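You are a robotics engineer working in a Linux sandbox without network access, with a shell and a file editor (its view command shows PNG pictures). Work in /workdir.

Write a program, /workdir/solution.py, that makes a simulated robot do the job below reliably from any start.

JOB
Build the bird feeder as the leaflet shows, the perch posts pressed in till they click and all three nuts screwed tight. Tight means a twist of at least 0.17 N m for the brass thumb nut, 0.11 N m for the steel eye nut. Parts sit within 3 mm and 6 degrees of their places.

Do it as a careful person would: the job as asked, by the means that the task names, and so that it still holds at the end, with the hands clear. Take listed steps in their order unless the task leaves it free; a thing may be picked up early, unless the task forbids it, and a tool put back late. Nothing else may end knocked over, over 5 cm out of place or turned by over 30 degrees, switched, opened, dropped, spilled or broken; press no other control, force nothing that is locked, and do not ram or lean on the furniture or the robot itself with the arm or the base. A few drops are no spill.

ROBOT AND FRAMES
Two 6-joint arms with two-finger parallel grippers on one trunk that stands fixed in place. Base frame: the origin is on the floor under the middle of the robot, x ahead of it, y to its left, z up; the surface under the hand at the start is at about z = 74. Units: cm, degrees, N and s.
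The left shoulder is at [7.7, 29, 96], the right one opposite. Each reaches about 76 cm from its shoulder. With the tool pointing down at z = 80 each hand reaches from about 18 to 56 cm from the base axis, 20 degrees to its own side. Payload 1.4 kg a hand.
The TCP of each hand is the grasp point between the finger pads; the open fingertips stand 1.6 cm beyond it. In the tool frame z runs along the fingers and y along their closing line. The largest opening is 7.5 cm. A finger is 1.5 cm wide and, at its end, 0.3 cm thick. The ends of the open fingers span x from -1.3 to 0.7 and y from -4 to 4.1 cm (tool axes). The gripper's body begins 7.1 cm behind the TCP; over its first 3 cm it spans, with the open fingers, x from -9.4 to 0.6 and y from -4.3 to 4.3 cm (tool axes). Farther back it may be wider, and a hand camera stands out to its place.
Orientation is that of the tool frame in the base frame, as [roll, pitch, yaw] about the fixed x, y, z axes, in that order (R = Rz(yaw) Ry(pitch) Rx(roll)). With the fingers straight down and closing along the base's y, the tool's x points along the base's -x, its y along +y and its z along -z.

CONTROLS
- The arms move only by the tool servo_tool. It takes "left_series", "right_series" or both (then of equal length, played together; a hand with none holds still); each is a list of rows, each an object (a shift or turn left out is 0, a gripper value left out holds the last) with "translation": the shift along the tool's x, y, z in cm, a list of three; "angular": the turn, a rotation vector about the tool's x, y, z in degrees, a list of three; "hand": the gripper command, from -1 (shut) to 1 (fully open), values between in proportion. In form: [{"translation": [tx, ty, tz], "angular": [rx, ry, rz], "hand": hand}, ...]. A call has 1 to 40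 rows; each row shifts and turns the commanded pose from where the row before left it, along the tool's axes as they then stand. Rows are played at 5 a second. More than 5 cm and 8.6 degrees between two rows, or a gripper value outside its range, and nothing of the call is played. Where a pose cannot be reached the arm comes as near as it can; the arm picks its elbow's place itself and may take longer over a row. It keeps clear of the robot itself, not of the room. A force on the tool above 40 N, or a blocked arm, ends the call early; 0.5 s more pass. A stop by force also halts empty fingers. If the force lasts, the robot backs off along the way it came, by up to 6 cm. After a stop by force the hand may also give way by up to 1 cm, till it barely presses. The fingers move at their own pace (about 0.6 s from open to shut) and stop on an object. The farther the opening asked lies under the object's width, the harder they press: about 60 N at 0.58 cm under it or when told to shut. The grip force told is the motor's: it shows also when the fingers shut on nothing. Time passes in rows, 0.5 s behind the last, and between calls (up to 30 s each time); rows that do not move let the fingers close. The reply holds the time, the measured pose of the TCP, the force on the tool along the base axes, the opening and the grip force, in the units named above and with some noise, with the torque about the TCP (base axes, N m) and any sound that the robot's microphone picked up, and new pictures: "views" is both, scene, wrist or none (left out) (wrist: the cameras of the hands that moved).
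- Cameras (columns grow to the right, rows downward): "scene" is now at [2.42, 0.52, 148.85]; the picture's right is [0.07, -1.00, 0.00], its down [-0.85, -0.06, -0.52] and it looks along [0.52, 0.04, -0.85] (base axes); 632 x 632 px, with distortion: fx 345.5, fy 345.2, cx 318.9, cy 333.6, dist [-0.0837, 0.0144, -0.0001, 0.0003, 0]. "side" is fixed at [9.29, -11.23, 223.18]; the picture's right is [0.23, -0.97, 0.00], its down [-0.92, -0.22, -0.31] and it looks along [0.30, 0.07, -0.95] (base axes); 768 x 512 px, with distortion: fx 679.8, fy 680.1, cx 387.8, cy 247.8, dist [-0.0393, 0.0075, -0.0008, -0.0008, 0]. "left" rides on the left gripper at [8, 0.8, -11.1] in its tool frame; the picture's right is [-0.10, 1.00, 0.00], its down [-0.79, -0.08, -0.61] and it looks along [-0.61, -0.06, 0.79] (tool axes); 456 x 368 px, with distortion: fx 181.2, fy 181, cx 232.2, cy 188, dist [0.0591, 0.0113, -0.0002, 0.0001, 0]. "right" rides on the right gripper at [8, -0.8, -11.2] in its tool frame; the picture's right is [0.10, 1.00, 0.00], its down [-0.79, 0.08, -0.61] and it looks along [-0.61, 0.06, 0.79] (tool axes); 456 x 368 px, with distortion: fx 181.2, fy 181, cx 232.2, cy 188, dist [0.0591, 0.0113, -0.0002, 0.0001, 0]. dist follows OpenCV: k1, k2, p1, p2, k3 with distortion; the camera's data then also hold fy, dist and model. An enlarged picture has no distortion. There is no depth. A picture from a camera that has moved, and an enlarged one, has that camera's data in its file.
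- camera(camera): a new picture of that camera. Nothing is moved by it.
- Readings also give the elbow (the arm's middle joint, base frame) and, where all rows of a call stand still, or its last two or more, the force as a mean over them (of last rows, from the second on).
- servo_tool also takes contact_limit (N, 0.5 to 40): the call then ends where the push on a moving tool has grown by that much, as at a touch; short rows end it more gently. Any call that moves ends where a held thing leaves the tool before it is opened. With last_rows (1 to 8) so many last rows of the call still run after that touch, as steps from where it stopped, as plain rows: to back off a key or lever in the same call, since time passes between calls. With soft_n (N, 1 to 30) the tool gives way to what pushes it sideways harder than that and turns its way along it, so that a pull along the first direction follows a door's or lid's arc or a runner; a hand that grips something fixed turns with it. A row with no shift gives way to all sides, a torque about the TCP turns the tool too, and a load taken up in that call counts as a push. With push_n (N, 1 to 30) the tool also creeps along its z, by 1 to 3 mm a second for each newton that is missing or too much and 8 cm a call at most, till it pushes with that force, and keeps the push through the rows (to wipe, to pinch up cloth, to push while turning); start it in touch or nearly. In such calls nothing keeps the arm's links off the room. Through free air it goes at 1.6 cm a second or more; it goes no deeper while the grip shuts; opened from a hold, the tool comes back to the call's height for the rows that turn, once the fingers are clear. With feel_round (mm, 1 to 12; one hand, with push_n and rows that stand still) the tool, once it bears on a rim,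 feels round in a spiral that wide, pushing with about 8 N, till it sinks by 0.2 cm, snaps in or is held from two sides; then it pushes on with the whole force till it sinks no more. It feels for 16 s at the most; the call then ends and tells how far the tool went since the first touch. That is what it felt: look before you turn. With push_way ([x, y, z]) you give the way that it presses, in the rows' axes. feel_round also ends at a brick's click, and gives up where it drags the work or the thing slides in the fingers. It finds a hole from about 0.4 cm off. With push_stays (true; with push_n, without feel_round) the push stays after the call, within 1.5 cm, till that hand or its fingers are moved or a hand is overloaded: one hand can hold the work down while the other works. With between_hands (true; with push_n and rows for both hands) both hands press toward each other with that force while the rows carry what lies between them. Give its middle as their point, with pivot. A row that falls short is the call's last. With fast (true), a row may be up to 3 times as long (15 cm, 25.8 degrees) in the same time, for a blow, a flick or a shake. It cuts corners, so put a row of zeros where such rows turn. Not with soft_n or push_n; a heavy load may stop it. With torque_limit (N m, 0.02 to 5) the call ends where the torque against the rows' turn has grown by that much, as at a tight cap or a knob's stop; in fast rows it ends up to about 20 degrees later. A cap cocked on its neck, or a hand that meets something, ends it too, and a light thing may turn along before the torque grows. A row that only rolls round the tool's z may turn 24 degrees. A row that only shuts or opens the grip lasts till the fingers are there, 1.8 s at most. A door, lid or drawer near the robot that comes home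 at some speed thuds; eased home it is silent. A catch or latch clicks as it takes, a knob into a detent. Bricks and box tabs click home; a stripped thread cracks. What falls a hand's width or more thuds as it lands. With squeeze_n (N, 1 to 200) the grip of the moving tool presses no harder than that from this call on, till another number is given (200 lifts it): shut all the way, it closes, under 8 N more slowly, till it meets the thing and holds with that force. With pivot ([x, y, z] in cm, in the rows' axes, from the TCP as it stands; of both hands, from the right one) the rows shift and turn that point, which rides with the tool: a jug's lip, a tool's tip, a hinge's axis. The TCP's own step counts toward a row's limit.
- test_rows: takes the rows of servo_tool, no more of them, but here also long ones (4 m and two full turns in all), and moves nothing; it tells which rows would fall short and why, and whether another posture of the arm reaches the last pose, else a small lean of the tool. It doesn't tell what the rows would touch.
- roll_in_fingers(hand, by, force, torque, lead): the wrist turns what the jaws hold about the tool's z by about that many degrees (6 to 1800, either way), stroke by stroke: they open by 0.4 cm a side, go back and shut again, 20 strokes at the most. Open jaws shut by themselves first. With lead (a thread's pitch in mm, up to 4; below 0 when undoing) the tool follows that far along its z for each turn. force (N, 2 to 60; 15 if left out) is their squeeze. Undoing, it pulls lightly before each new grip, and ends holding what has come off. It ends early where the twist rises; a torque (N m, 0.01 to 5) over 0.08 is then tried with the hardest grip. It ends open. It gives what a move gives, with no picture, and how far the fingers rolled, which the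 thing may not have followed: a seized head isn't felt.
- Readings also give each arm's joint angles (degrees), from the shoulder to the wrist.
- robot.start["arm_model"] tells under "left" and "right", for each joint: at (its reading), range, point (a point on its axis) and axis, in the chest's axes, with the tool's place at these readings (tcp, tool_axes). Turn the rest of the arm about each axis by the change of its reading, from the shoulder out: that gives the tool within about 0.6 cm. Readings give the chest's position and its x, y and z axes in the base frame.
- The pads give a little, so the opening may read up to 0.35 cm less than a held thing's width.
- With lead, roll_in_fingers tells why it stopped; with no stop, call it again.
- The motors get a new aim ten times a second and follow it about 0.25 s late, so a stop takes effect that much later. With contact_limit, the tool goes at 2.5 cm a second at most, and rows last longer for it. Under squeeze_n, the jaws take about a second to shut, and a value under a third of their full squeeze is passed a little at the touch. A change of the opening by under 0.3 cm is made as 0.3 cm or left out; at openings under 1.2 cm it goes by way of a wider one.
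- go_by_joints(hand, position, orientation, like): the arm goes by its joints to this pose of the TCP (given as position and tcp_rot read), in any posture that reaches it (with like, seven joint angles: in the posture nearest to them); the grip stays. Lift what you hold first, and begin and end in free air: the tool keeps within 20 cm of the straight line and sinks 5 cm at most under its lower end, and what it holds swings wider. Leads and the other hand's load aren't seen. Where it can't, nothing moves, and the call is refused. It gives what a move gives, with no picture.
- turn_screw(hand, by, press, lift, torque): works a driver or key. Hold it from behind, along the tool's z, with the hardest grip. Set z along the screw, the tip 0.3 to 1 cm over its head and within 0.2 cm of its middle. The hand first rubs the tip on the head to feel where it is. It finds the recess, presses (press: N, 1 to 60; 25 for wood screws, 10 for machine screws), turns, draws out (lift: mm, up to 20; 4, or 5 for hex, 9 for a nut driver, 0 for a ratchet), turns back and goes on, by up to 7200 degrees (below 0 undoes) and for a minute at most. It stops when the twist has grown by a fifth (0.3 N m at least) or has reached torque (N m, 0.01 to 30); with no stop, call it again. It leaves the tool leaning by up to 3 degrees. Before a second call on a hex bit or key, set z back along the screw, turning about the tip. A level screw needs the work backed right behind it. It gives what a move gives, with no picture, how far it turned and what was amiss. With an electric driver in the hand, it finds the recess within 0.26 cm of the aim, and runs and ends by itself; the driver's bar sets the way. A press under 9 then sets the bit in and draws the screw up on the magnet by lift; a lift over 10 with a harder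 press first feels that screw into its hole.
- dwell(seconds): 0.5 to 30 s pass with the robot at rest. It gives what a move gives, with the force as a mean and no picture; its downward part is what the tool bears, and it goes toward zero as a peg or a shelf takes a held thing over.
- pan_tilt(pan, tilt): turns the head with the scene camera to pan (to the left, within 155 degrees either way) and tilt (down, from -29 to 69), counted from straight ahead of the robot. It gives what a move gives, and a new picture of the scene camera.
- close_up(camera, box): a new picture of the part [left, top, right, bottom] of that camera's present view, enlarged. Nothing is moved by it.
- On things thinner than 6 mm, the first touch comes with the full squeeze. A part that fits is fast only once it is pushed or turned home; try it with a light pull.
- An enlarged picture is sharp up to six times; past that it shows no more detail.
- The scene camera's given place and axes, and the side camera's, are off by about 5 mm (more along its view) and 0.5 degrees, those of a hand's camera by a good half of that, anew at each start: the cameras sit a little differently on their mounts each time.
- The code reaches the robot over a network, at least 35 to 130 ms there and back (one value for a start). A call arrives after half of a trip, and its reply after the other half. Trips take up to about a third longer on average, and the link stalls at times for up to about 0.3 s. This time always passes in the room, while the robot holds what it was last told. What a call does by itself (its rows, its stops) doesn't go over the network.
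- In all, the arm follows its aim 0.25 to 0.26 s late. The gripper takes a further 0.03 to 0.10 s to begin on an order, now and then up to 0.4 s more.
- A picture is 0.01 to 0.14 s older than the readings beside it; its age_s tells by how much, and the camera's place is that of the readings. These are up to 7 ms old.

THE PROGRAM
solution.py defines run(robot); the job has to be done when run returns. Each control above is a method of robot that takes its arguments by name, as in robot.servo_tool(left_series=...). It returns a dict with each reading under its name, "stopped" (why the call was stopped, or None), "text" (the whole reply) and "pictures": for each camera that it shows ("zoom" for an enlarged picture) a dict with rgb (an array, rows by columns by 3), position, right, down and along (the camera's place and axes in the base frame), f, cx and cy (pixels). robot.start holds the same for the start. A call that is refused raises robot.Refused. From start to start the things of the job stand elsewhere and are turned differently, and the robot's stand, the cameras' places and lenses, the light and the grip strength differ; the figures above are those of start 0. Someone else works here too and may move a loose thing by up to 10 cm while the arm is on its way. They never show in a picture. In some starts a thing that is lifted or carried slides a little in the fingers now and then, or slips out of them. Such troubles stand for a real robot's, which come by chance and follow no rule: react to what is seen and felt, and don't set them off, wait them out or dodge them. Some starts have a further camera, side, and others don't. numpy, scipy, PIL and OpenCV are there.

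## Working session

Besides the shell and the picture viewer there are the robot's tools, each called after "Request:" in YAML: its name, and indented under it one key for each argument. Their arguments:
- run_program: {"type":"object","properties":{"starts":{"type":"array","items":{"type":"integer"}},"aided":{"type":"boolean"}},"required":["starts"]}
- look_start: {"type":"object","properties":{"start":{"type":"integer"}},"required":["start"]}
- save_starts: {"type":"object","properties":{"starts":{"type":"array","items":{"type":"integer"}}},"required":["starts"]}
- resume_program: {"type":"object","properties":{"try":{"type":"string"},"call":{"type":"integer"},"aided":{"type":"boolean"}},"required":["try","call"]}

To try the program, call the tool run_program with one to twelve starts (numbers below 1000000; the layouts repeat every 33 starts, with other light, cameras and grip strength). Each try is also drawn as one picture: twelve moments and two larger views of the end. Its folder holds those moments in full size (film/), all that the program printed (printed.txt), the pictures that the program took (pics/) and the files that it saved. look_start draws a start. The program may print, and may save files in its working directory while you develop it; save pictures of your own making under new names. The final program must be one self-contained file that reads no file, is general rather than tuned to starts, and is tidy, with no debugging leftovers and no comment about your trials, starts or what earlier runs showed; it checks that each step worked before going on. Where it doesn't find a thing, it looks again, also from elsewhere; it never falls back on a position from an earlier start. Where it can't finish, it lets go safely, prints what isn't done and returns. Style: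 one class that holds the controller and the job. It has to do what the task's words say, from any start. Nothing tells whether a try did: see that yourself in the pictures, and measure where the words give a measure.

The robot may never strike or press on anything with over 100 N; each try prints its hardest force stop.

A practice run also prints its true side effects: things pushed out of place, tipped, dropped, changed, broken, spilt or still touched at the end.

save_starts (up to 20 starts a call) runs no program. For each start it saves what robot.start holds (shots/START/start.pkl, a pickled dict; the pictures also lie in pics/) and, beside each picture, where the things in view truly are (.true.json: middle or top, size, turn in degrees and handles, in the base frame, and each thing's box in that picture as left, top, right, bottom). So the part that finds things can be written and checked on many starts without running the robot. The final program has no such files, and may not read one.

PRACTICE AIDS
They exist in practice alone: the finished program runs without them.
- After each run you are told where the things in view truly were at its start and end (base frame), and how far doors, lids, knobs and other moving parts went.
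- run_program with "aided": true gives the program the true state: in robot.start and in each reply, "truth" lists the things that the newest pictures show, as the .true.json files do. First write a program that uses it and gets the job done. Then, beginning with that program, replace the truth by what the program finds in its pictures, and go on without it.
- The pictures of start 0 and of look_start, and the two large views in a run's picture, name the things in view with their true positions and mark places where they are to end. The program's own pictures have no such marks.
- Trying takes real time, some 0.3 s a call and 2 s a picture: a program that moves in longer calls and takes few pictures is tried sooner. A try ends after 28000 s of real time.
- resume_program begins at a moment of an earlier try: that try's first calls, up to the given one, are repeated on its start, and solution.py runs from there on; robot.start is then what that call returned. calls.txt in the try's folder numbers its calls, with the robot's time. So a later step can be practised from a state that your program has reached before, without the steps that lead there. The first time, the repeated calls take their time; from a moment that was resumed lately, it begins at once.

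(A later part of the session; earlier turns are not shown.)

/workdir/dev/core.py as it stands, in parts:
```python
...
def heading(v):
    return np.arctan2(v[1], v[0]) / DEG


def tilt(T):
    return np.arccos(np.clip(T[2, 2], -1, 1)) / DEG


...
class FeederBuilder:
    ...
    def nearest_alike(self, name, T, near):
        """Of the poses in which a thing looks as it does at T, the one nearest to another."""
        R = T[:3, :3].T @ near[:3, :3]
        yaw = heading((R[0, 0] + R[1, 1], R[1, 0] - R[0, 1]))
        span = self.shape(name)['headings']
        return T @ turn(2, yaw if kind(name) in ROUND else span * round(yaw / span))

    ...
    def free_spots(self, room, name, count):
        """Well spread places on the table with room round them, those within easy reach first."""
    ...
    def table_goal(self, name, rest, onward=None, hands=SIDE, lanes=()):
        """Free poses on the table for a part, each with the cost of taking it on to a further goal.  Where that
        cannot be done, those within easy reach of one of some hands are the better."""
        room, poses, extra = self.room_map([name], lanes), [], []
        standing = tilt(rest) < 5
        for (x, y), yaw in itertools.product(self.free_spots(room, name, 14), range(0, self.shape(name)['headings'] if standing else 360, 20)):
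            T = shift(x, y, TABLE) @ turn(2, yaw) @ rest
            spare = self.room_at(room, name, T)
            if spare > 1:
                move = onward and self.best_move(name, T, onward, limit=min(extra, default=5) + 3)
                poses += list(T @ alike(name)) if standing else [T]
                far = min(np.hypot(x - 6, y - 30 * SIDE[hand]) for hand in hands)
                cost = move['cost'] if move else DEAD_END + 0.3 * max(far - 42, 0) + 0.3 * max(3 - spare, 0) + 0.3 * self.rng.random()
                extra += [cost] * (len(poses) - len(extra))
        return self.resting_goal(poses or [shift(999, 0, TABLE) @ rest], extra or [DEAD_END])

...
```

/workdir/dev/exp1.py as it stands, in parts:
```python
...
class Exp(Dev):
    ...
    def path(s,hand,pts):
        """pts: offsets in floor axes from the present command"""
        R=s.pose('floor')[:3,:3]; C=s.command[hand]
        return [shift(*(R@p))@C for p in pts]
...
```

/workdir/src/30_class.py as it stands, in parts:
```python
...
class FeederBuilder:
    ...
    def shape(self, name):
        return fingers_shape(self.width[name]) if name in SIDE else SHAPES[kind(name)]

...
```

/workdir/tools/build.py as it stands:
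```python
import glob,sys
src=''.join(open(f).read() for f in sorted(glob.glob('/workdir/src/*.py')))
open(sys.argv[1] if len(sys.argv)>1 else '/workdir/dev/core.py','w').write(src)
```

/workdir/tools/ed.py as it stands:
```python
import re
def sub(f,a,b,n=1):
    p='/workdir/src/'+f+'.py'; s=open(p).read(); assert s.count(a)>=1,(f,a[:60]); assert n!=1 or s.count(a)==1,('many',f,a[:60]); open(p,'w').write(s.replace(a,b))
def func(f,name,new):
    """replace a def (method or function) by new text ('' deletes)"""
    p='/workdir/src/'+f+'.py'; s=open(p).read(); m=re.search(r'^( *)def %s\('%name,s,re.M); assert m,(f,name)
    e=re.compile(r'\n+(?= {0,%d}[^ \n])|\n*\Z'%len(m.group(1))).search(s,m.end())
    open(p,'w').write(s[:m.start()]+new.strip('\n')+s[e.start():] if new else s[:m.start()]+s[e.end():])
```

```bash
cd /workdir && cat src/55_fit_in.py src/37_watch.py
```

```text
    # ------------------------------------------------------------ fitting parts in

    def mates(self, name, place):
        """For each foot of a part at its place, the fitted part that it meets there."""
        others = [n for n in self.seat if kind(n) == MATES.get(kind(name))]
        return [min(others, key=lambda n: np.linalg.norm(self.seat[n][:2, 3] - foot[:2]))
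                for foot in apply(place, PLACES[kind(name)].feet) if others]

    def followed(self, name, place):
        """A place on the floor, shifted and turned as the parts that it meets sit within their play."""
        mouths = apply(place, PLACES[kind(name)].feet + PLACES[kind(name)].rises[0] * UP)
        off = np.array([apply(self.value[n] @ inv(self.seat[n]), p) - p for n, p in zip(self.mates(name, place), mouths)])
        if not len(off):
            return place
        arm = mouths - mouths.mean(0)
        yaw = np.cross(arm, off)[:, 2].sum() / ((arm ** 2).sum() + 1)
        return shift(*np.clip(off.mean(0), -0.25, 0.25)) @ place @ turn(2, yaw / DEG)

    def over(self, name, place, height=0.0):
        """The tool pose that holds a part some way above a place on the floor."""
        return self.pose('floor') @ shift(0, 0, height) @ self.followed(name, place) @ inv(self.value[name])

    def offsets(self, name, place):
        """How far the feet of a part are from where they belong: sideways, and each one's height."""
        feet = PLACES[kind(name)].feet
        off = apply(inv(self.pose('floor')) @ self.pose(name), feet) - apply(self.followed(name, place), feet)
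        self.note('offsets', off.ravel())
        return np.linalg.norm(off[:, :2], axis=1).max(), off[:, 2]

    def sight(self, camera, name, place):
        """Takes close looks at a part over its place, and at what it meets there."""
        T, feet = self.pose(name), PLACES[kind(name)].feet
        others = ['floor'] + sorted(set(self.mates(name, place))) + ['bar'] * (kind(name) == 'thumb')
        seen = [self.inspect(camera, name, others, 2.5)]
        for foot in apply(T, feet) if camera in SIDE and np.ptp(feet[:, 0]) > 13 else []:
            ray = apply(inv(self.pose(self.eye(camera))), foot)
            if np.abs(ray[:2]).max() < 0.9 * ray[2]:
                picture = self.zoom(camera, [foot], 3.0)
                seen.append([self.refit(picture, n) for n in others + [name]][-1])
        return any(seen) or seen[0]

    def watch(self, hand, name, place):
        """Follows the floor and a part at its place; a long part is also looked at from the head."""
        self.follow('floor')
        long = np.ptp(PLACES[kind(name)].feet[:, 0]) > 13
        seen = [self.sight(camera, name, place) for camera in ['scene'] * int(long) + [hand]]
        return any(seen) or seen[-1]

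    def bring_over(self, hand, place, clear):
        """Carries a part to `clear` above the height at which it first meets its place."""
        name = self.held(hand)
        rise = PLACES[kind(name)].rises[0]
        self.park(OTHER[hand])
        self.follow('floor')
        self.hover(hand, self.over(name, place), rise + np.array([4, 2.5, 1.5]))
        self.follow('floor')
        self.look_around(hand)
        self.inspect(hand, name, sorted(set(self.mates(name, place))), 4)
        self.insist(self.glide(hand, self.over(name, place, rise + clear + 0.2), 1.5))
        self.sight('scene', name, place)
        self.sight(hand, name, place)

    def probe(self, hand, place, rise, stir, twist=0.0):
        """Lowers a part a little past the height `rise` above its place, stirring it as widely as given (cm,
        degrees).  True if it felt no rim."""
        name, depth = self.held(hand), min(rise - 0.13, 0.8)

        def sunk():
            return rise - self.offsets(name, place)[1].mean()

        level, axis = shift(0, 0, sunk()) @ self.command[hand], self.value[name]
        shares = np.linspace(0, 1, 20 if stir or twist else 4)
        phases = self.rng.uniform(0, 7) + np.arange(len(shares)) * 60 * DEG
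        way = [shift(stir * r * np.cos(a), stir * r * np.sin(a), z) @ level @ axis @ turn(2, twist * r * np.sin(a)) @ inv(axis)
               for r, a, z in zip(0.25 + 0.75 * shares, phases, -0.5 * shares)]
        self.insist(self.play({hand: [shift(0, 0, 0.1) @ level] + way + [shift(0, 0, -0.6) @ level]}))
        for _ in range(3):
            if self.reply[hand + '_force'][2] > 3.5 or sunk() > depth - 0.08:
                break
            self.insist(self.slide(hand, (sunk() - depth - 0.05) * UP, 0.15))
        self.note('probed', round(sunk(), 2), self.reply[hand + '_force'], self.reply[hand + '_ft_torque'])
        return sunk() - 0.025 * max(self.reply[hand + '_force'][2], 0) > depth - 0.18

    def lead_in(self, hand, place, rise, clear, on_rod):
        """Lowers a part into the mouth of a hole or groove, or onto a rod, `rise` above its place.  While
        it bears on the rim, it is lifted and tried again, each time a little farther aside; a part that
        already rides on a rod is turned about it instead."""
        name = self.held(hand)
        reach, phase = max(np.abs(PLACES[kind(name)].feet).max(), 4), self.rng.uniform(0, 360)
        inward = -0.06 * np.sign(place[1, 3]) * (kind(name) == 'pane')    # the groove's inner lip slopes into it
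        for attempt in range(9):
            x, y, _ = turn(2, phase + 137 * attempt)[:3, 0] * 0.095 * np.sqrt(max(attempt - 1, 0))
            yaw = self.rng.normal(0, 0.028 * attempt * (attempt > 1))
            if on_rod:
                T = self.pose(name)
                yaw = heading((inv(T) @ self.pose('floor') @ place)[:2, 0]) + 10 * yaw
                self.insist(self.glide(hand, shift(0, 0, rise + clear - self.offsets(name, place)[1].mean()) @ T @ turn(2, yaw) @ inv(self.value[name])))
                felt_in = self.probe(hand, place, rise, 0, 3 * (attempt > 0))
            else:
                aim = shift(x, y + inward, 0) @ place @ turn(2, 0.5 * yaw / reach / DEG)
                self.home_in(hand, lambda: self.over(name, aim, rise + clear), 0.13, 3)
                felt_in = self.probe(hand, place, rise, 0.3 * (attempt % 3 < 2))
            if felt_in:
                self.watch(hand, name, place)
                aside, heights = self.offsets(name, place)
                if heights.max() < rise - 0.25 and np.ptp(heights) < 0.7 and aside < 0.7:
                    return
            self.insist(self.slide(hand, (rise + clear + 0.1 - self.offsets(name, place)[1].min()) * UP, 0.45))
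            self.watch(hand, name, place)
        raise Trouble(f'{name} does not go in')

    def lower(self, hand, place, height):
        """Takes a part that has been led in down to some height above its place; where it sticks, it is
        eased off and set square."""
        name, sticks = self.held(hand), 0
        for most in [1.5] + [4] * 12:
            left = self.offsets(name, place)[1].mean() - height
            if left < 0.25:
                return
            stopped = self.slide(hand, -min(left, most) * self.pose('floor')[:3, 2], 0.5, contact_limit=7)
            self.note('lowered', stopped, self.reply[hand + '_force'])
            if self.offsets(name, place)[1].mean() - height < 0.25 + 0.2 * bool(stopped) and left < 1.5:
                return
            if stopped:
                self.insist(self.slide(hand, 0.4 * UP, 0.4))
                self.watch(hand, name, place)
                self.insist(self.nudge(hand, self.over(name, place, self.offsets(name, place)[1].mean()), 0.3))
            else:
                self.follow('floor')
                self.inspect('scene' if kind(name) == 'pane' else hand, name, ['floor'], 2.5)
            aside, heights = self.offsets(name, place)
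            sticks += bool(stopped)
            if sticks > 4 or np.ptp(heights) > 1 or aside > 0.7:
                break
        raise Trouble(f'{name} jams')

    def fit_in(self, hand, target):
        """Puts the part that a hand holds into the feeder, at a pose in the room, and checks its seat."""
        name, clicks = self.held(hand), self.clicks
        place, rises = inv(self.pose('floor')) @ target, PLACES[kind(name)].rises
        seat = self.nearest_alike(name, min(self.free_places(name), key=lambda T: apart(T, place)[0]), place)
        if kind(name) in NUTS:
            return self.start_nut(hand, seat)
        clear = 0.65 if kind(name) == 'pane' else 0.3
        self.bring_over(hand, place, clear)
        for rise, below in zip(rises, rises[1:] + [-0.3]):
            self.lead_in(hand, place, rise, clear, rise < rises[0])
            self.lower(hand, place, below + 0.4)
        self.let_go(hand, 'floor')
        self.lift(hand)
        self.check_seat(hand, name, seat)
        self.seated(name, seat, spread((0.06, 0.06, 0.04), 0.3))
        if kind(name) == 'post' and self.clicks > clicks:
            self.fast.add(name)

    def check_seat(self, hand, name, seat):
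        """Makes sure that a part that was let go has sunk into its place."""
        def there():
            aside, heights = self.offsets(name, seat)
            play = dict(pan=0.65, pane=0.85).get(kind(name), 0.45)    # the height of a thin rim is hard to see
            return max(aside, heights.max()) < play and np.ptp(heights) < 0.5 and tilt(inv(seat) @ self.value[name]) < 9

        seen = [self.watch(hand, name, seat)]
        self.note('left at', seen, there())
        if seen[0] and there():
            return
        self.park(hand)
        self.loosen(name, spread((0.1, 0.1, 0.2), 1.5 if self.guide(name) is None else 0.6))
        seen.append(self.sight('scene', name, seat))
        self.note('left at', seen, there())
        if there() and (True in seen or False not in seen):
            return
        picture, left = self.zoom('scene', apply(self.pose(name), self.shape(name)['corners']), 2.5), self.value[name]
        as_left = self.fit(picture, name)['score']
        self.enter(name, self.followed(name, seat), spread(0.05, 0.3), 'floor')
        as_seated = self.fit(picture, name)
        self.note('as seated', as_left, as_seated['score'], as_seated['moved'])
        if as_seated['score'] > max(as_left - 0.04, 0.58) and as_seated['moved'] < 0.25:
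            return
        self.enter(name, left, spread(0.15, 1.5), 'floor')
        if True not in seen:
            self.forget(name)
        raise Trouble(f'{name} does not sit in its place')

    # ------------------------------------------------------------ posts and nuts

    def press_post(self, name):
        """Takes a post from above and presses it down till it clicks."""
        G = (shift(0, 0, 3.1) @ turn(2, np.arange(0, 360, 15))[:, None] @ turn(1, 180 + np.arange(-30, 31, 5))).reshape(-1, 4, 4)
        move = self.best_hold(name, (G, np.full(len(G), 1.59), 3 * (1 + G[:, 2, 2])), self.obstacles([name]))
        if not move:
            raise Trouble(f'{name} is out of reach')
        hand, clicks = move['hand'], self.clicks
        self.close_on(move)
        start = self.command[hand]
        for _ in range(16):
            stopped = self.slide(hand, -0.35 * UP, 0.18)
            self.note('press', self.reading[hand][:3, 3], self.reply[hand + '_force'], self.clicks - clicks)
            if self.clicks > clicks or stopped or self.reply[hand + '_force'][2] > 34:
                break
        self.play({hand: straight(self.command[hand], start, 0.7)})
        self.grip(hand, 3.0)
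        self.lift(hand)
        if self.clicks > clicks:
            self.fast.add(name)
        elif self.setbacks < 2:
            raise Trouble(f'{name} does not click')

    def stroke(self, hand, name, place, G):
        """The widest stroke that a hand can make about a nut's place at the grasp G: gives the place turned
        to the middle of the stroke, and half its span."""
        tools = self.pose('floor') @ shift(0, 0, 0.3) @ place @ turn(2, np.arange(0, 360, 5)) @ G
        fingers, body = self.clearances(hand, tools, WRENCH[kind(name)][0], self.obstacles([name]))
        runs = run_lengths((joint_room(self.angles_for(hand, tools)) > 4) & (fingers > 0.03) & (body > 0.5))
        runs *= joint_room(self.angles_for(hand, shift(0, 0, 3.3) @ tools)) > 2    # it comes and leaves at the start
        half = 2.5 * (runs.max() - 1)
        return place @ turn(2, 5 * runs.argmax() - half), half

    def swing(self, hand, name, place, G, angle, heights, pace, **options):
        """Takes the tool round a nut's place to an angle, and from one height to another, in rows of `pace`
        degrees.  Gives whether a twist stopped it, and how far it turned clockwise."""
        axis = self.pose('floor') @ self.followed(name, place)

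        def now():
            return heading((inv(axis) @ self.pose(hand) @ inv(G))[:2, 0])

        start = now()
        count = 2 + int(abs(angle - start) / pace)
        way = [self.commanded(hand, axis @ shift(0, 0, z) @ turn(2, a) @ G)
               for a, z in zip(np.linspace(start, angle, count)[1:], np.linspace(*heights, count)[1:])]
        stopped = self.play({hand: way}, fast=pace > 5, **options)
        self.note('swung', stopped, round(start), round(now()), self.reply[hand + '_force'], self.reply[hand + '_ft_torque'], self.width[hand])
        if stopped and 'torque' not in stopped and 'left the tool' not in stopped:
            raise Trouble(stopped)
        return 'torque' in str(stopped), start - now()

    def start_nut(self, hand, seat):
        """Sets the nut that a hand holds on its thread and gives it a first stroke."""
        name = self.held(hand)
        rise = PLACES[kind(name)].rises[0]
        place, half = self.stroke(hand, name, seat, inv(self.value[name]))
        if half < 45:
            raise Trouble(f'there is no room to turn {name}')
        self.bring_over(hand, place @ turn(2, half), 0.2)
        for attempt in range(7):
            aim = shift(*self.rng.normal(0, 0.025 * attempt, 2)) @ place @ turn(2, half)
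            self.home_in(hand, lambda: self.over(name, aim, rise + 0.2), 0.07)
            self.sight(hand, name, place)
            self.home_in(hand, lambda: self.over(name, aim, rise + 0.15), 0.08, 2)
            self.insist(self.slide(hand, (rise - 0.5 - self.offsets(name, place)[1][0]) * UP, 0.15))
            self.watch(hand, name, place)
            G = inv(self.value[name])
            self.swing(hand, name, place, G, -half, (rise - 0.4, rise - 0.45), 8, torque_limit=0.15)
            self.watch(hand, name, place)
            aside, (height,) = self.offsets(name, place)
            if (aside < 0.25 and height < rise - 0.2) or self.holds_fast(hand):
                self.leave_in(hand, seat)
                self.swing(hand, name, place, G, half, (rise - 0.3, rise + 0.2), 22)
                return self.lift(hand)
            self.swing(hand, name, place, G, half, (rise + 0.3, rise + 0.3), 8)
        raise Trouble(f'{name} does not find its thread')

    def tighten(self, name):
        """Turns a nut down its thread with quick strokes till it bears, and then slowly till it is tight."""
        opening, pinch, twist = WRENCH[kind(name)]
        leans = {lean: shift(0, 0, pinch) @ turn(1, 180 + lean) @ shift(0.1, 0, -1) for lean in (0, 10, -10, 20, -20)}
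        hand, lean, place, half = max(((h, lean, *self.stroke(h, name, self.seat[name], G)) for h in SIDE for lean, G in leans.items()),
                                      key=lambda option: option[3] - 0.8 * abs(option[1]))
        self.note('stroke', hand, lean, half)
        if half < 55:
            raise Trouble(f'there is no room to turn {name}')
        G, firm = leans[lean], 3 * (name in self.fast or self.setbacks > 0)    # so many slow, firm strokes come next

        def height():
            return self.offsets(name, place)[1][0]

        def start():
            """The fingers take the eye square: by the faces of its ring where that leaves a stroke, else by its rim."""
            faces = half - (half - heading((inv(place) @ self.value[name])[:2, 0])) % 180
            return half if name != 'eye' else faces if faces > min((25 if firm else 80) - half, half - 90) else faces + 90

        def tool():
            return self.pose('floor') @ self.followed(name, place) @ shift(0, 0, height()) @ turn(2, half) @ G

        self.park(OTHER[hand])
        self.hover(hand, tool(), (5, 4, 3), opening)
        self.look_around(hand)
        self.watch(hand, name, place)
        self.insist(self.glide(hand, tool(), 1.0))
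        for _ in range(int(2700 / half)):
            for _ in range(2):
                angle = start()
                self.swing(hand, name, place, G, angle, (height(), height()), 22)
                if self.watch(hand, name, place) is False and not self.inspect('scene', name):
                    raise Trouble(f'{name} is not on its thread')
                if abs(start() - angle) < 10:
                    break
            z, turned, stops, bears = height() - 0.12 * (height() > 0.55), 0, 0, True
            self.grip(hand, 0, 50 if firm else 15)
            width = self.width[hand]
            if firm:
                while bears and stops < 3:
                    bears, more = self.swing(hand, name, place, G, max(angle - 60, -half), (z, z), 3, torque_limit=twist)
                    turned, stops = turned + more, stops + bears * (1 + (more < 2.5))
            else:
                bears, turned = self.swing(hand, name, place, G, -half, (z, z - PITCH * half / 180), 22, torque_limit=0.15)
            slipped = abs(self.width[hand] - width) > 0.5    # off the rim of the ring and onto its faces
            if slipped:
                self.grip(hand, 0)
                turned -= 90
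            firm = 3 if bears or slipped else max(firm - 1, 0)
            self.value[name] = self.value[name] @ shift(0, 0, -PITCH * turned / 360) @ turn(2, -turned)
            self.loosen(name, spread((0.02, 0.02, 0.05), (0.3, 0.3, 12 if slipped else 4)))
            self.grip(hand, opening)
            if stops >= 3 and not slipped:
                self.fast.add(name)
                self.swing(hand, name, place, G, half, (height(), height()), 22)
                return self.lift(hand)
        raise Trouble(f'{name} does not get tight')

    # ------------------------------------------------------------ keeping track of things

    def refit(self, picture, name, keen=False):
        """Brings a thing's pose up to date from a picture.  The head also seeks round about for a loose
        thing that fits badly; with `keen`, any camera does for any thing.  True if it was seen, False if it
        is not there, None if the picture cannot tell."""
        found, slack, widened = self.fit(picture, name), self.slack(name), 0
        roams = (keen or (picture['camera'] == 'scene' and self.parent[name] is None)) and not self.edge_on(picture, name)
        for scale, count, score in ((1, 25, 0.55), (12, 60, 0.65)) if roams else ():
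            if found['count'] >= 8 and (found['score'] < 0.72 or (keen and scale == 1)):
                wider = self.fit(picture, name, extra=scale * slack)
                if wider['score'] > max(found['score'] + 0.06, score) and wider['count'] >= count:
                    found, widened = wider, scale
        self.note('fit', name, picture, found)
        if found['count'] < 20 or found['part'] < 0.08:
            return None
        score = found['score'] + 0.13 * (name == 'eye')    # bright steel takes the colour of what is behind it
        if score < 0.38:
            return False if found['part'] > 0.4 else None
        if score < 0.4 + 0.01 * min(found['odd'], 35) + 0.15 * (kind(name) in ('pane', 'rod')):
            return None
        if name not in SIDE and (widened or found['odd'] > 20):
            self.loosen(name, max(widened, 0.1) * slack)
        if picture['camera'] in SIDE and found['odd'] > 20 and self.parent.get(name) not in SIDE:
            self.loosen(picture['camera'] + ' local', spread(0.1, 0.15))
        self.accept(picture, name, found)
        return True

    def slack(self, name):
        """How far a thing may slide unnoticed: along a rod or groove, in the fingers, in its seat, or on the table."""
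        if name in SIDE or kind(name) == 'rod':
            return np.zeros((6, 6))
        if self.guide(name) is not None and (kind(name) == 'end' or self.parent[name] not in SIDE):
            return spread((0.08, 0.08, 0.3), 0.6)
        if self.parent[name] in SIDE:
            A, rock = adjoint(inv(self.value[name]) @ shift(0, 0, 0.5)), 0.1 if kind(name) == 'pane' else 1
            return A @ spread((0.4, 0.03 * rock, 0.4), (rock, 8, rock)) @ A.T
        if self.parent[name]:
            return spread(0.15, 1.5) if name in self.seat or self.parent[name] != 'floor' else spread(0.3, 5)
        return level_spread(self.pose(name), self.shape(name)['middle'], 0.6, 40 / self.shape(name)['size'].max(), 0.01, 0.05)

    def guide(self, name, depth=1.0, play=1.0):
        """The free place whose rod, pins or grooves a loose part has entered by more than some depth, or None."""
        for place in self.free_places(name) if name in self.loose_parts() else ():
            off = (inv(self.pose('floor')) @ self.pose(name) - place)[:3, 3]
            if np.hypot(*off[:2]) < play and -3 < off[2] < PLACES[kind(name)].rises[0] - depth:
                return place
        return None

    def inspect(self, camera, name, also=(), margin=1.2):
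        """Takes a close look at a thing, and at some others beside it."""
        picture = self.zoom(camera, apply(self.pose(name), self.shape(name)['corners']), margin)
        if picture is None:
            return None
        for other in also:
            self.refit(picture, other)
        return self.refit(picture, name, True)

    def follow(self, name):
        """Keeps track of the floor or the rack from the head, however far it has been shifted."""
        T, shape = self.pose(name), self.shape(name)
        self.loosen(name, level_spread(T, shape['middle'], 0.03, 0.1, 0, 0))
        if self.inspect('scene', name, margin=2.5) is not False:
            return
        picture, fits = self.zoom('scene', apply(T, shape['corners']), 11), []
        for way in box(*[np.arange(-10.5, 11, 3.5)] * 2, (0,)):
            self.value[name] = shift(*way) @ T
            fits.append(self.fit(picture, name, extra=level_spread(T, shape['middle'], 1.8, 8)))
        self.value[name] = T
        found = max(fits, key=lambda f: f['score'] * (f['part'] > 0.2))
        if found['score'] < 0.55:
            raise Trouble(f'the {name} is not to be seen')
        self.loosen(name, level_spread(T, shape['middle'], 10, 20, 0.01, 0.05))
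        self.accept(picture, name, found)
        raise Trouble(f'the {name} has been moved')

    def look_around(self, hand):
        """Tells where a hand is from all that its camera sees."""
        eye = hand + ' eye'
        picture = self.zoom(hand, apply(self.pose(eye), box((-9, 9), (-8, 3), (10,))), 0)
        if hand not in self.table_tone:
            self.learn_table(picture)
        standing = {n: T for n, T in self.in_view(picture).items() if not self.carrier(n)}
        floor, at_hand = inv(self.pose(eye)) @ self.pose('floor'), adjoint(inv(self.pose('floor')) @ self.pose(hand))
        for scale in (2, 10) if standing else ():
            shape = scenery([(inv(floor) @ T, self.shape(n)) for n, T in standing.items()])
            cov = scale * (self.doubt('floor', eye) + at_hand @ spread(0.1, 0.2) @ at_hand.T)
            found = fit_pose(picture, shape, floor, cov, self.screens(picture, *standing), self.rng)
            self.note('around', picture, shape, found, apart(floor, found['pose']))
            if found['score'] > 0.5 and found['count'] > 25:
                self.loosen(hand + ' local', spread(0.1, 0.15) * (found['odd'] > 5))
                self.accept(picture, 'floor', found, at_hand @ spread(0.1, 0.25) @ at_hand.T)
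                break
        if 'floor' in standing:
            self.refit(picture, 'floor')

    def learn_fingers(self, hand):
        """Finds how the hand's camera sits, from the open fingers in its picture."""
        picture = self.zoom(hand, apply(self.pose(hand), box((-3, 1), (-5.5, 5.5), (-3, 1.6))), 0.5)
        return self.refit(picture, hand)
```

```bash
cd /workdir && grep -n "holder" src/*.py | grep -v "^src/60" ; sed -n 1,116p src/27_grips.py; grep -n "def nearest_alike" -A12 src/*.py; grep -n "def confirm" -A45 src/35_search.py
```

```text
src/10_shapes.py:193:def holder_shape(a=8.0, b=1.7, high=1.38, corner=0.4, pitch=4.2, radius=0.585):
src/10_shapes.py:244:              thumb=thumb_shape(), eye=eye_shape(), rack=rack_shape(), holder=holder_shape(), leaflet=leaflet_shape(),
src/27_grips.py:20:             holder=along((0, 2, 4), 0.8, 3.4, 0.1), rack=[((u, 0, 1.3), X, 0.86, 0) for u in (12.03, -12.03)],
src/30_class.py:4:THINGS = ['floor', 'leaflet', 'roof', 'end 1', 'rack', 'end 2', 'pane 1', 'pane 2', 'rail 1', 'rail 2', 'holder', 'wedge',
src/30_class.py:11:STANDS = dict(end='rack', pane='rack', post='holder')
src/35_search.py:94:        """Free places in the rack or holder where a thing may stand."""
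src/35_search.py:111:        """Ties what stands in a slot to its rack or holder."""
src/35_search.py:142:        if max(scores) < max(needed, 0.55 if name == 'holder' else 0.38) or found['part'] < 0.25 or found['colour'] < 0.15 - 0.09 * (found['score'] > 0.65) \


# ---------------------------------------------------------------- grips and places

def along(offsets, z, width, penalty):
    return [((u * s, 0, z), Y, width, penalty * u) for u in offsets for s in ((1, -1) if u else (1,))]


# Where each kind may be pinched: point, closing axis, width, and how much worse that is than the best.
GRIPS = dict(pan=along((0, 2, 3.5, 4.7), 1.45, 3.96, 0.1) + [((u, 0, 1.3), X, 0.15, 1.6) for u in (5.63, -5.63)]
             + [((0, v, 1.3), Y, 0.15, 2.0) for v in (1.91, -1.91)],
             wedge=along((0, 2, 3.5, 4.7), 1.35, 3.94, 0.12),
             post=[((0, 0, z), X, 1.59, 0) for z in (1.75, 2.1)] + [((0, 0, 2.03), UP, 4.05, 0.6), ((0, 0, 0.4), X, 0.99, 4), ((0, 0, 3.55), X, 0.79, 4)],
             rail=along((0, 2.5, 5), 0.6, 1.8, 0.15), cup=[((0, 0, 2.35), X, 4.82, 0)],
             roof=along((0, 2, 4.5), 5.15, 2.4, 0.5), bar=along((0, 2.5, 4.5), 0.5, 1.98, 0.15),
             end=[((0, 0, 11.3), X, 1.79, 0)] + [((0, y, 10), X, 1.79, 0.2) for y in (2.6, -2.6)],
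             pane=along((0, 2.5, 4.5), 6.8, 0.3, 0.12), thumb=[((0, 0, 0.95), X, 2.46, 0)],
             eye=[((0, 0, 3.2), Y, 0.66, 0), ((0, 0, 0.55), X, 2.0, 0), ((0, 0, 2.15), UP, 4.3, 2)]
             + [((0, 0, 2.69), turn(1, a)[:3, 0], 3.22, 1.5) for a in (0, 20, -20, 40, -40)],
             holder=along((0, 2, 4), 0.8, 3.4, 0.1), rack=[((u, 0, 1.3), X, 0.86, 0) for u in (12.03, -12.03)],
             floor=[((0, v, 1.35), Y, 2.48, 0) for v in (8.26, -8.26)] + [((u, 0, 1.35), X, 1.05, 0) for u in (14.48, -14.48)])
HOLLOW = dict(floor=0.97, rack=0.6)    # how high the bottoms of their recesses are
# For turning a nut: the fingers' opening, the height of their pinch, and the twist (N m) to end with.
WRENCH = dict(thumb=(3.3, 1.1, 0.26), eye=(4.3, 2.8, 0.19))
PITCH = 0.1

# Points of the pads (x, z) that may take the pinch, the best first, each with its cost.
PAD = np.array([(-0.1, 0.2), (-0.1, 0.5), (-0.1, 0.8), (0.2, 0.8), (-0.5, 0.8), (-0.1, 1.05), (0.2, 1.05), (-0.45, 1.05),
                (-0.1, 1.25), (0.25, 1.25), (-0.45, 1.25), (0.35, 1.38)])
PAD = np.c_[PAD, 0.8 * PAD[:, 1] + 0.5 * np.abs(PAD[:, 0] + 0.1) + 3 * np.maximum(PAD[:, 1] - 1.1, 0)]


def fitting(poses, keep_above, rises, x=0.0, y=0.0):
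    return Fitting(poses, keep_above, rises, np.unique([(x, y, 0), (-x, -y, 0)], axis=0))


# For each kind, in the leaflet's order: its places on the floor, the height on the part that fingers must stay above there,
# the heights above the place at which it meets a hole, rod or groove, and its points that meet them.
Fitting = collections.namedtuple('Fitting', 'poses keep_above rises feet')
PLACES = dict(wedge=fitting([shift(0, 0, 0.97)], 0.8, [0.73], 5.7),
              pan=fitting([shift(0, v, 0.97) for v in (4.9, -4.9)], 0.8, [0.73], 5.7),
              post=fitting([shift(u, v, 0.97) for u in (10, -10) for v in (8.2, -8.2)], 0.78, [0.73]),
              rail=fitting([shift(0, v, 3.74) for v in (8.2, -8.2)], 0, [1.28], 10),
              cup=fitting([shift(u, 0, 0.97) for u in (11.8, -11.8)], 0.8, [0.73]),
              end=fitting([turn(2, a) @ shift(-7.4, 0, 0.97) for a in (0, 180)], 1.4, [15.93, 0.73], 0, 4.4),
              pane=fitting([shift(0, v, 3.97) for v in (3.39, -3.39)], 1.4, [8.0], 6.9),
              roof=fitting([shift(0, 0, 9.77)], 4.45, [3.43], 7.4), bar=fitting([shift(0, 0, 15.27)], 0, [1.63], 7.4),
              thumb=fitting([shift(u, 0, 16.06) for u in (7.4, -7.4)], 0.3, [0.84]), eye=fitting([shift(0, 0, 16.06)], 0, [0.8]))


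def alike(name):
    """The turns that leave a thing looking the same."""
    return turn(2, np.arange(0, 360, 15 if kind(name) in ROUND else SHAPES[kind(name)]['headings']))


def grasps(name, planes, pads=PAD):
    """Tool poses in a part's frame, each as deep as some planes (normal, height) under the fingers allow;
    with their widths and costs."""
    found, planes = [], planes + [(UP, PLACES['roof'].keep_above)] * (name == 'roof')
    for point, y, width, cost in GRIPS[kind(name)]:
        z = unit(np.cross(y, Y if abs(y[1]) < 0.5 else X))
        sides = alike(name) if kind(name) in ROUND and not y[2] else turn(2, [0, 180])[:2 - bool(y[2])]
        G = shift(*point) @ sides @ frame(np.c_[np.cross(y, z), y, z], np.zeros(3))
        G = (np.concatenate([G, G @ turn(2, 180)]) if y[2] else G)[:, None] @ turn(1, np.arange(0, 360, 5))
        G = G.reshape(-1, 1, 4, 4) @ np.array([shift(-x, 0, -z) for x, z, _ in pads])
        fine = np.ones(G.shape[:2], bool)
        for normal, height in planes:
            lean = np.abs(G[..., :3, 1] @ normal)
            lowest = (carried(G.reshape(-1, 4, 4), FINGER_CORNERS * [1, 0, 1]) @ normal).min(1).reshape(fine.shape)
            lowest -= np.where(lean > 0.45, lean * (width / 2 + 0.85), 0)
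            fine &= (lowest > height + 0.13) & (G[..., :3, 2] @ normal < -0.4) & ((lean < 0.2) | ((lean > 0.45) & (name == 'wedge')))
        costs = np.where(fine, cost + pads[:, 2], np.inf)
        found += [(g[c.argmin()], width, c.min()) for g, c in zip(G, costs) if c.min() < np.inf]
    return [np.array(column) for column in zip(*found)] or [np.zeros((0, 4, 4)), np.zeros(0), np.zeros(0)]


def slanted(T, widths, pinch_height, skews, tips):
    """Tool poses turned about the vertical and tipped sideways against their grasps, which a light part
    follows as the fingers shut; with the openings that they need and their costs."""
    skew, tip = (a.ravel() for a in np.meshgrid(skews, tips))
    facing = turn(2, heading(T[:, :3, 1].T) - 90)
    facing[:, :3, 3] = carried(T, np.array([[0, 0, 1.0]]))[:, 0]
    S = facing[:, None] @ turn(2, skew) @ turn(0, tip) @ (inv(facing) @ T)[:, None]
    a, b = np.abs(skew) * DEG, np.abs(tip) * DEG
    openings = np.minimum(widths[:, None] / np.cos(a) / np.cos(b) + 2.0 * np.tan(a) + 1.1, 7.5)
    lowest = (S[..., 2, :3] @ (FINGER_CORNERS * [1, 0, 1]).T).min(-1) + S[..., 2, 3]
    rise = np.maximum(TABLE + 0.12 - lowest + np.abs(S[..., 2, 1]) * (openings / 2 + 0.3), 0) * (b > 0)
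    S[..., 2, 3] += rise
    catches = ((b == 0) | (lowest + rise < pinch_height - 0.15)) & ((a == 0) | (widths[:, None] < 4))
    return S, openings, np.where(catches, 3.5 * a + 8 * b + (a + b > 0), np.inf)


def some_rows(stances, chosen):
    return dict(stances, **{key: stances[key][chosen] for key in ('poses', 'widths', 'cost', 'checked')})


def run_lengths(fine):
    """For each entry along the last axis, how many entries in a row are true from it backward, round the end."""
    return np.cumprod([np.roll(fine, k, -1) for k in range(fine.shape[-1])], 0).sum(0)


def ground_under(T, height=TABLE):
    """A level plane of the room as (normal, height) in the frame of a thing at T."""
    return T[2, :3], height - T[2, 3]


def lies_sunk(name, T):
    """Whether a small part at T lies deep in a pan or in a recess of the floor."""
    heights = apply(T, SHAPES[kind(name)]['corners'])[:, 2] - TABLE
    return kind(name) in ('post',) + NUTS and 0.5 < heights.min() < 1.35 and heights.max() < 3.2


def bed_of(name, T):
    """The level that the fingers must stay above when they take a part at T, in its frame."""
    lowest = apply(T, SHAPES[kind(name)]['corners'])[:, 2].min()
    return ground_under(T, TABLE if lowest < TABLE + 0.5 else lowest if lies_sunk(name, T) else max(lowest, TABLE + 1.7))
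src/35_search.py:123:    def nearest_alike(self, name, T, near):
src/35_search.py-124-        """Of the poses in which a thing looks as it does at T, the one nearest to another."""
src/35_search.py-125-        R = T[:3, :3].T @ near[:3, :3]
src/35_search.py-126-        yaw = heading((R[0, 0] + R[1, 1], R[1, 0] - R[0, 1]))
src/35_search.py-127-        span = self.shape(name)['headings']
src/35_search.py-128-        return T @ turn(2, yaw if kind(name) in ROUND else span * round(yaw / span))
src/35_search.py-129-
src/35_search.py-130-    def confirm(self, name, camera, poses, place, yaw, needed):
src/35_search.py-131-        """Takes a close look at some poses that a thing may have, and enters the best if it fits.  A part that
src/35_search.py-132-        was lost may also lie askew, or on the floor."""
src/35_search.py-133-        shape = self.shape(name)
src/35_search.py-134-        picture = self.zoom(camera, apply(poses[0], shape['corners']), 1.5)
src/35_search.py-135-        if picture is None:
130:    def confirm(self, name, camera, poses, place, yaw, needed):
131-        """Takes a close look at some poses that a thing may have, and enters the best if it fits.  A part that
132-        was lost may also lie askew, or on the floor."""
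133-        shape = self.shape(name)
134-        picture = self.zoom(camera, apply(poses[0], shape['corners']), 1.5)
135-        if picture is None:
136-            return False
137-        trials = [(T, ()) for T in poses] + [(T, (0.5, 7)) for T in poses if name in self.value and kind(name) in PLACES]
138-        fits = [self.fit(picture, name, T, level_spread(T, shape['middle'], place, yaw, *askew)) for T, askew in trials]
139-        scores = [f['score'] + 0.15 * (f['colour'] - 0.6) - 0.3 * (1 - f['part']) ** 2 - 0.05 * bool(askew) for f, (_, askew) in zip(fits, trials)]
140-        found, (T, askew) = fits[np.argmax(scores)], trials[np.argmax(scores)]
141-        self.note('confirm', name, np.round(scores, 2), 'needs %.2f colour %.2f part %.2f' % (needed, found['colour'], found['part']))
142-        if max(scores) < max(needed, 0.55 if name == 'holder' else 0.38) or found['part'] < 0.25 or found['colour'] < 0.15 - 0.09 * (found['score'] > 0.65) \
143-                or self.taken(name, self.pose(self.eye(camera)) @ found['pose']):
144-            return False
145-        on_floor = kind(name) in PLACES and self.over_floor(name, T)
146-        self.enter(name, T, level_spread(T, shape['middle'], 2, 15, *((0.5, 7) if on_floor else askew)))
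147-        self.things.append(name)
148-        self.accept(picture, name, found)
149-        if on_floor:
150-            self.attach(name, 'floor')
151-        self.settle_in_stands()
152-        for k, u in enumerate((7.4, -7.4) if name == 'floor' and 'rod 1' not in self.things else ()):
153-            self.things.append(f'rod {k + 1}')
154-            self.seated(f'rod {k + 1}', shift(u, 0, 0), spread((0.02, 0.02, 0.03), 0.05))
155-        return True
156-
157-    def over_floor(self, name, T):
158-        return 'floor' in self.things and (np.abs(apply(inv(self.pose('floor')) @ T, self.shape(name)['middle'])) < [15, 9.5, 99]).all()
159-
160-    def seated(self, name, place, play):
161-        self.seat[name] = place
162-        self.enter(name, place, play, 'floor')
163-
164-    def survey(self):
165-        """One sharp picture of the whole work area from the head."""
166-        tiles = [self.zoom('scene', box(x, y, (TABLE,))) for x in ((16, 46), (46, 88)) for y in ((-58, -20), (-20, 20), (20, 58))]
167-        return mosaic(self.zoom('scene', np.vstack([AREA, [[92, 0, 102]]])), tiles)
168-
169-    def forget(self, name):
170-        self.things.remove(name)
171-        self.mirages.append((kind(name), apply(self.pose(name), self.shape(name)['middle'])))
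172-        self.seat.pop(name, None)
173-        self.fast.discard(name)
174-        self.enter(name, self.pose(name), spread(1, 1))
175-
```

```bash
cd /workdir && cat > tmp/e3.py <<'EOF'
import sys; sys.path.insert(0,'tools')
from ed import *
sub('45_choose',"""        standing = tilt(rest) < 5
        for (x, y), yaw in itertools.product(self.free_spots(room, name, 14), range(0, self.shape(name)['headings'] if standing else 360, 20)):
""","""        standing = tilt(rest) < 5 and name not in self.home
        yaws = range(0, self.shape(name)['headings'] if standing else 360, 20)
        if name in self.home:    # it has to be turned back later
            yaws = heading(self.home[name][:2, 0]) + np.arange(-60, 61, 20)
        for (x, y), yaw in itertools.product(self.free_spots(room, name, 14), yaws):
""")
sub('35_search',"""        trials = [(T, ()) for T in poses] + [(T, (0.5, 7))""","""        poses = [self.nearest_alike(name, T, self.value[name]) for T in poses] if name in self.home else poses
        trials = [(T, ()) for T in poses] + [(T, (0.5, 7))""")
EOF
python3 tmp/e3.py && python3 tools/build.py && grep -n "def rests" -A22 src/*.py; cat tools/dry.sh; ls dev; grep -n "gap\b" src/30_class.py
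```

```text
src/10_shapes.py:269:def rests(name):
src/10_shapes.py-270-    """The poses of a thing that rests on z = 0 with its middle over the origin."""
src/10_shapes.py-271-    shape, poses = SHAPES[kind(name)], []
src/10_shapes.py-272-    for roll, pitch in RESTS.get(kind(name), [(0, 0)]):
src/10_shapes.py-273-        T = turn(1, pitch) @ turn(0, roll) @ shift(*-shape['middle'])
src/10_shapes.py-274-        poses.append(shift(0, 0, -apply(T, shape['corners'])[:, 2].min()) @ T)
src/10_shapes.py-275-    return poses
#!/bin/bash
# dry.sh starts... : two processes
export OMP_NUM_THREADS=1 OPENBLAS_NUM_THREADS=1
cd /workdir; python3 tools/build.py
printf "%s\n" "$@" | xargs -P ${P:-2} -I{} sh -c "python3 tmp/dry2.py v $R {} > tmp/dry/{}.txt 2>&1"
for s in "$@"; do cat tmp/dry/$s.txt; done | tools/dsum.sh
__pycache__
aid.py
bot.py
core.py
dims.py
exp1.py
exp2.py
kin.py
models0.py
rig.py
show.py
vis.py
32:        self.gap = dict(self.width)    # the width to which each hand was last opened
283:                    self.gap[h] = opening or self.gap[h]
```

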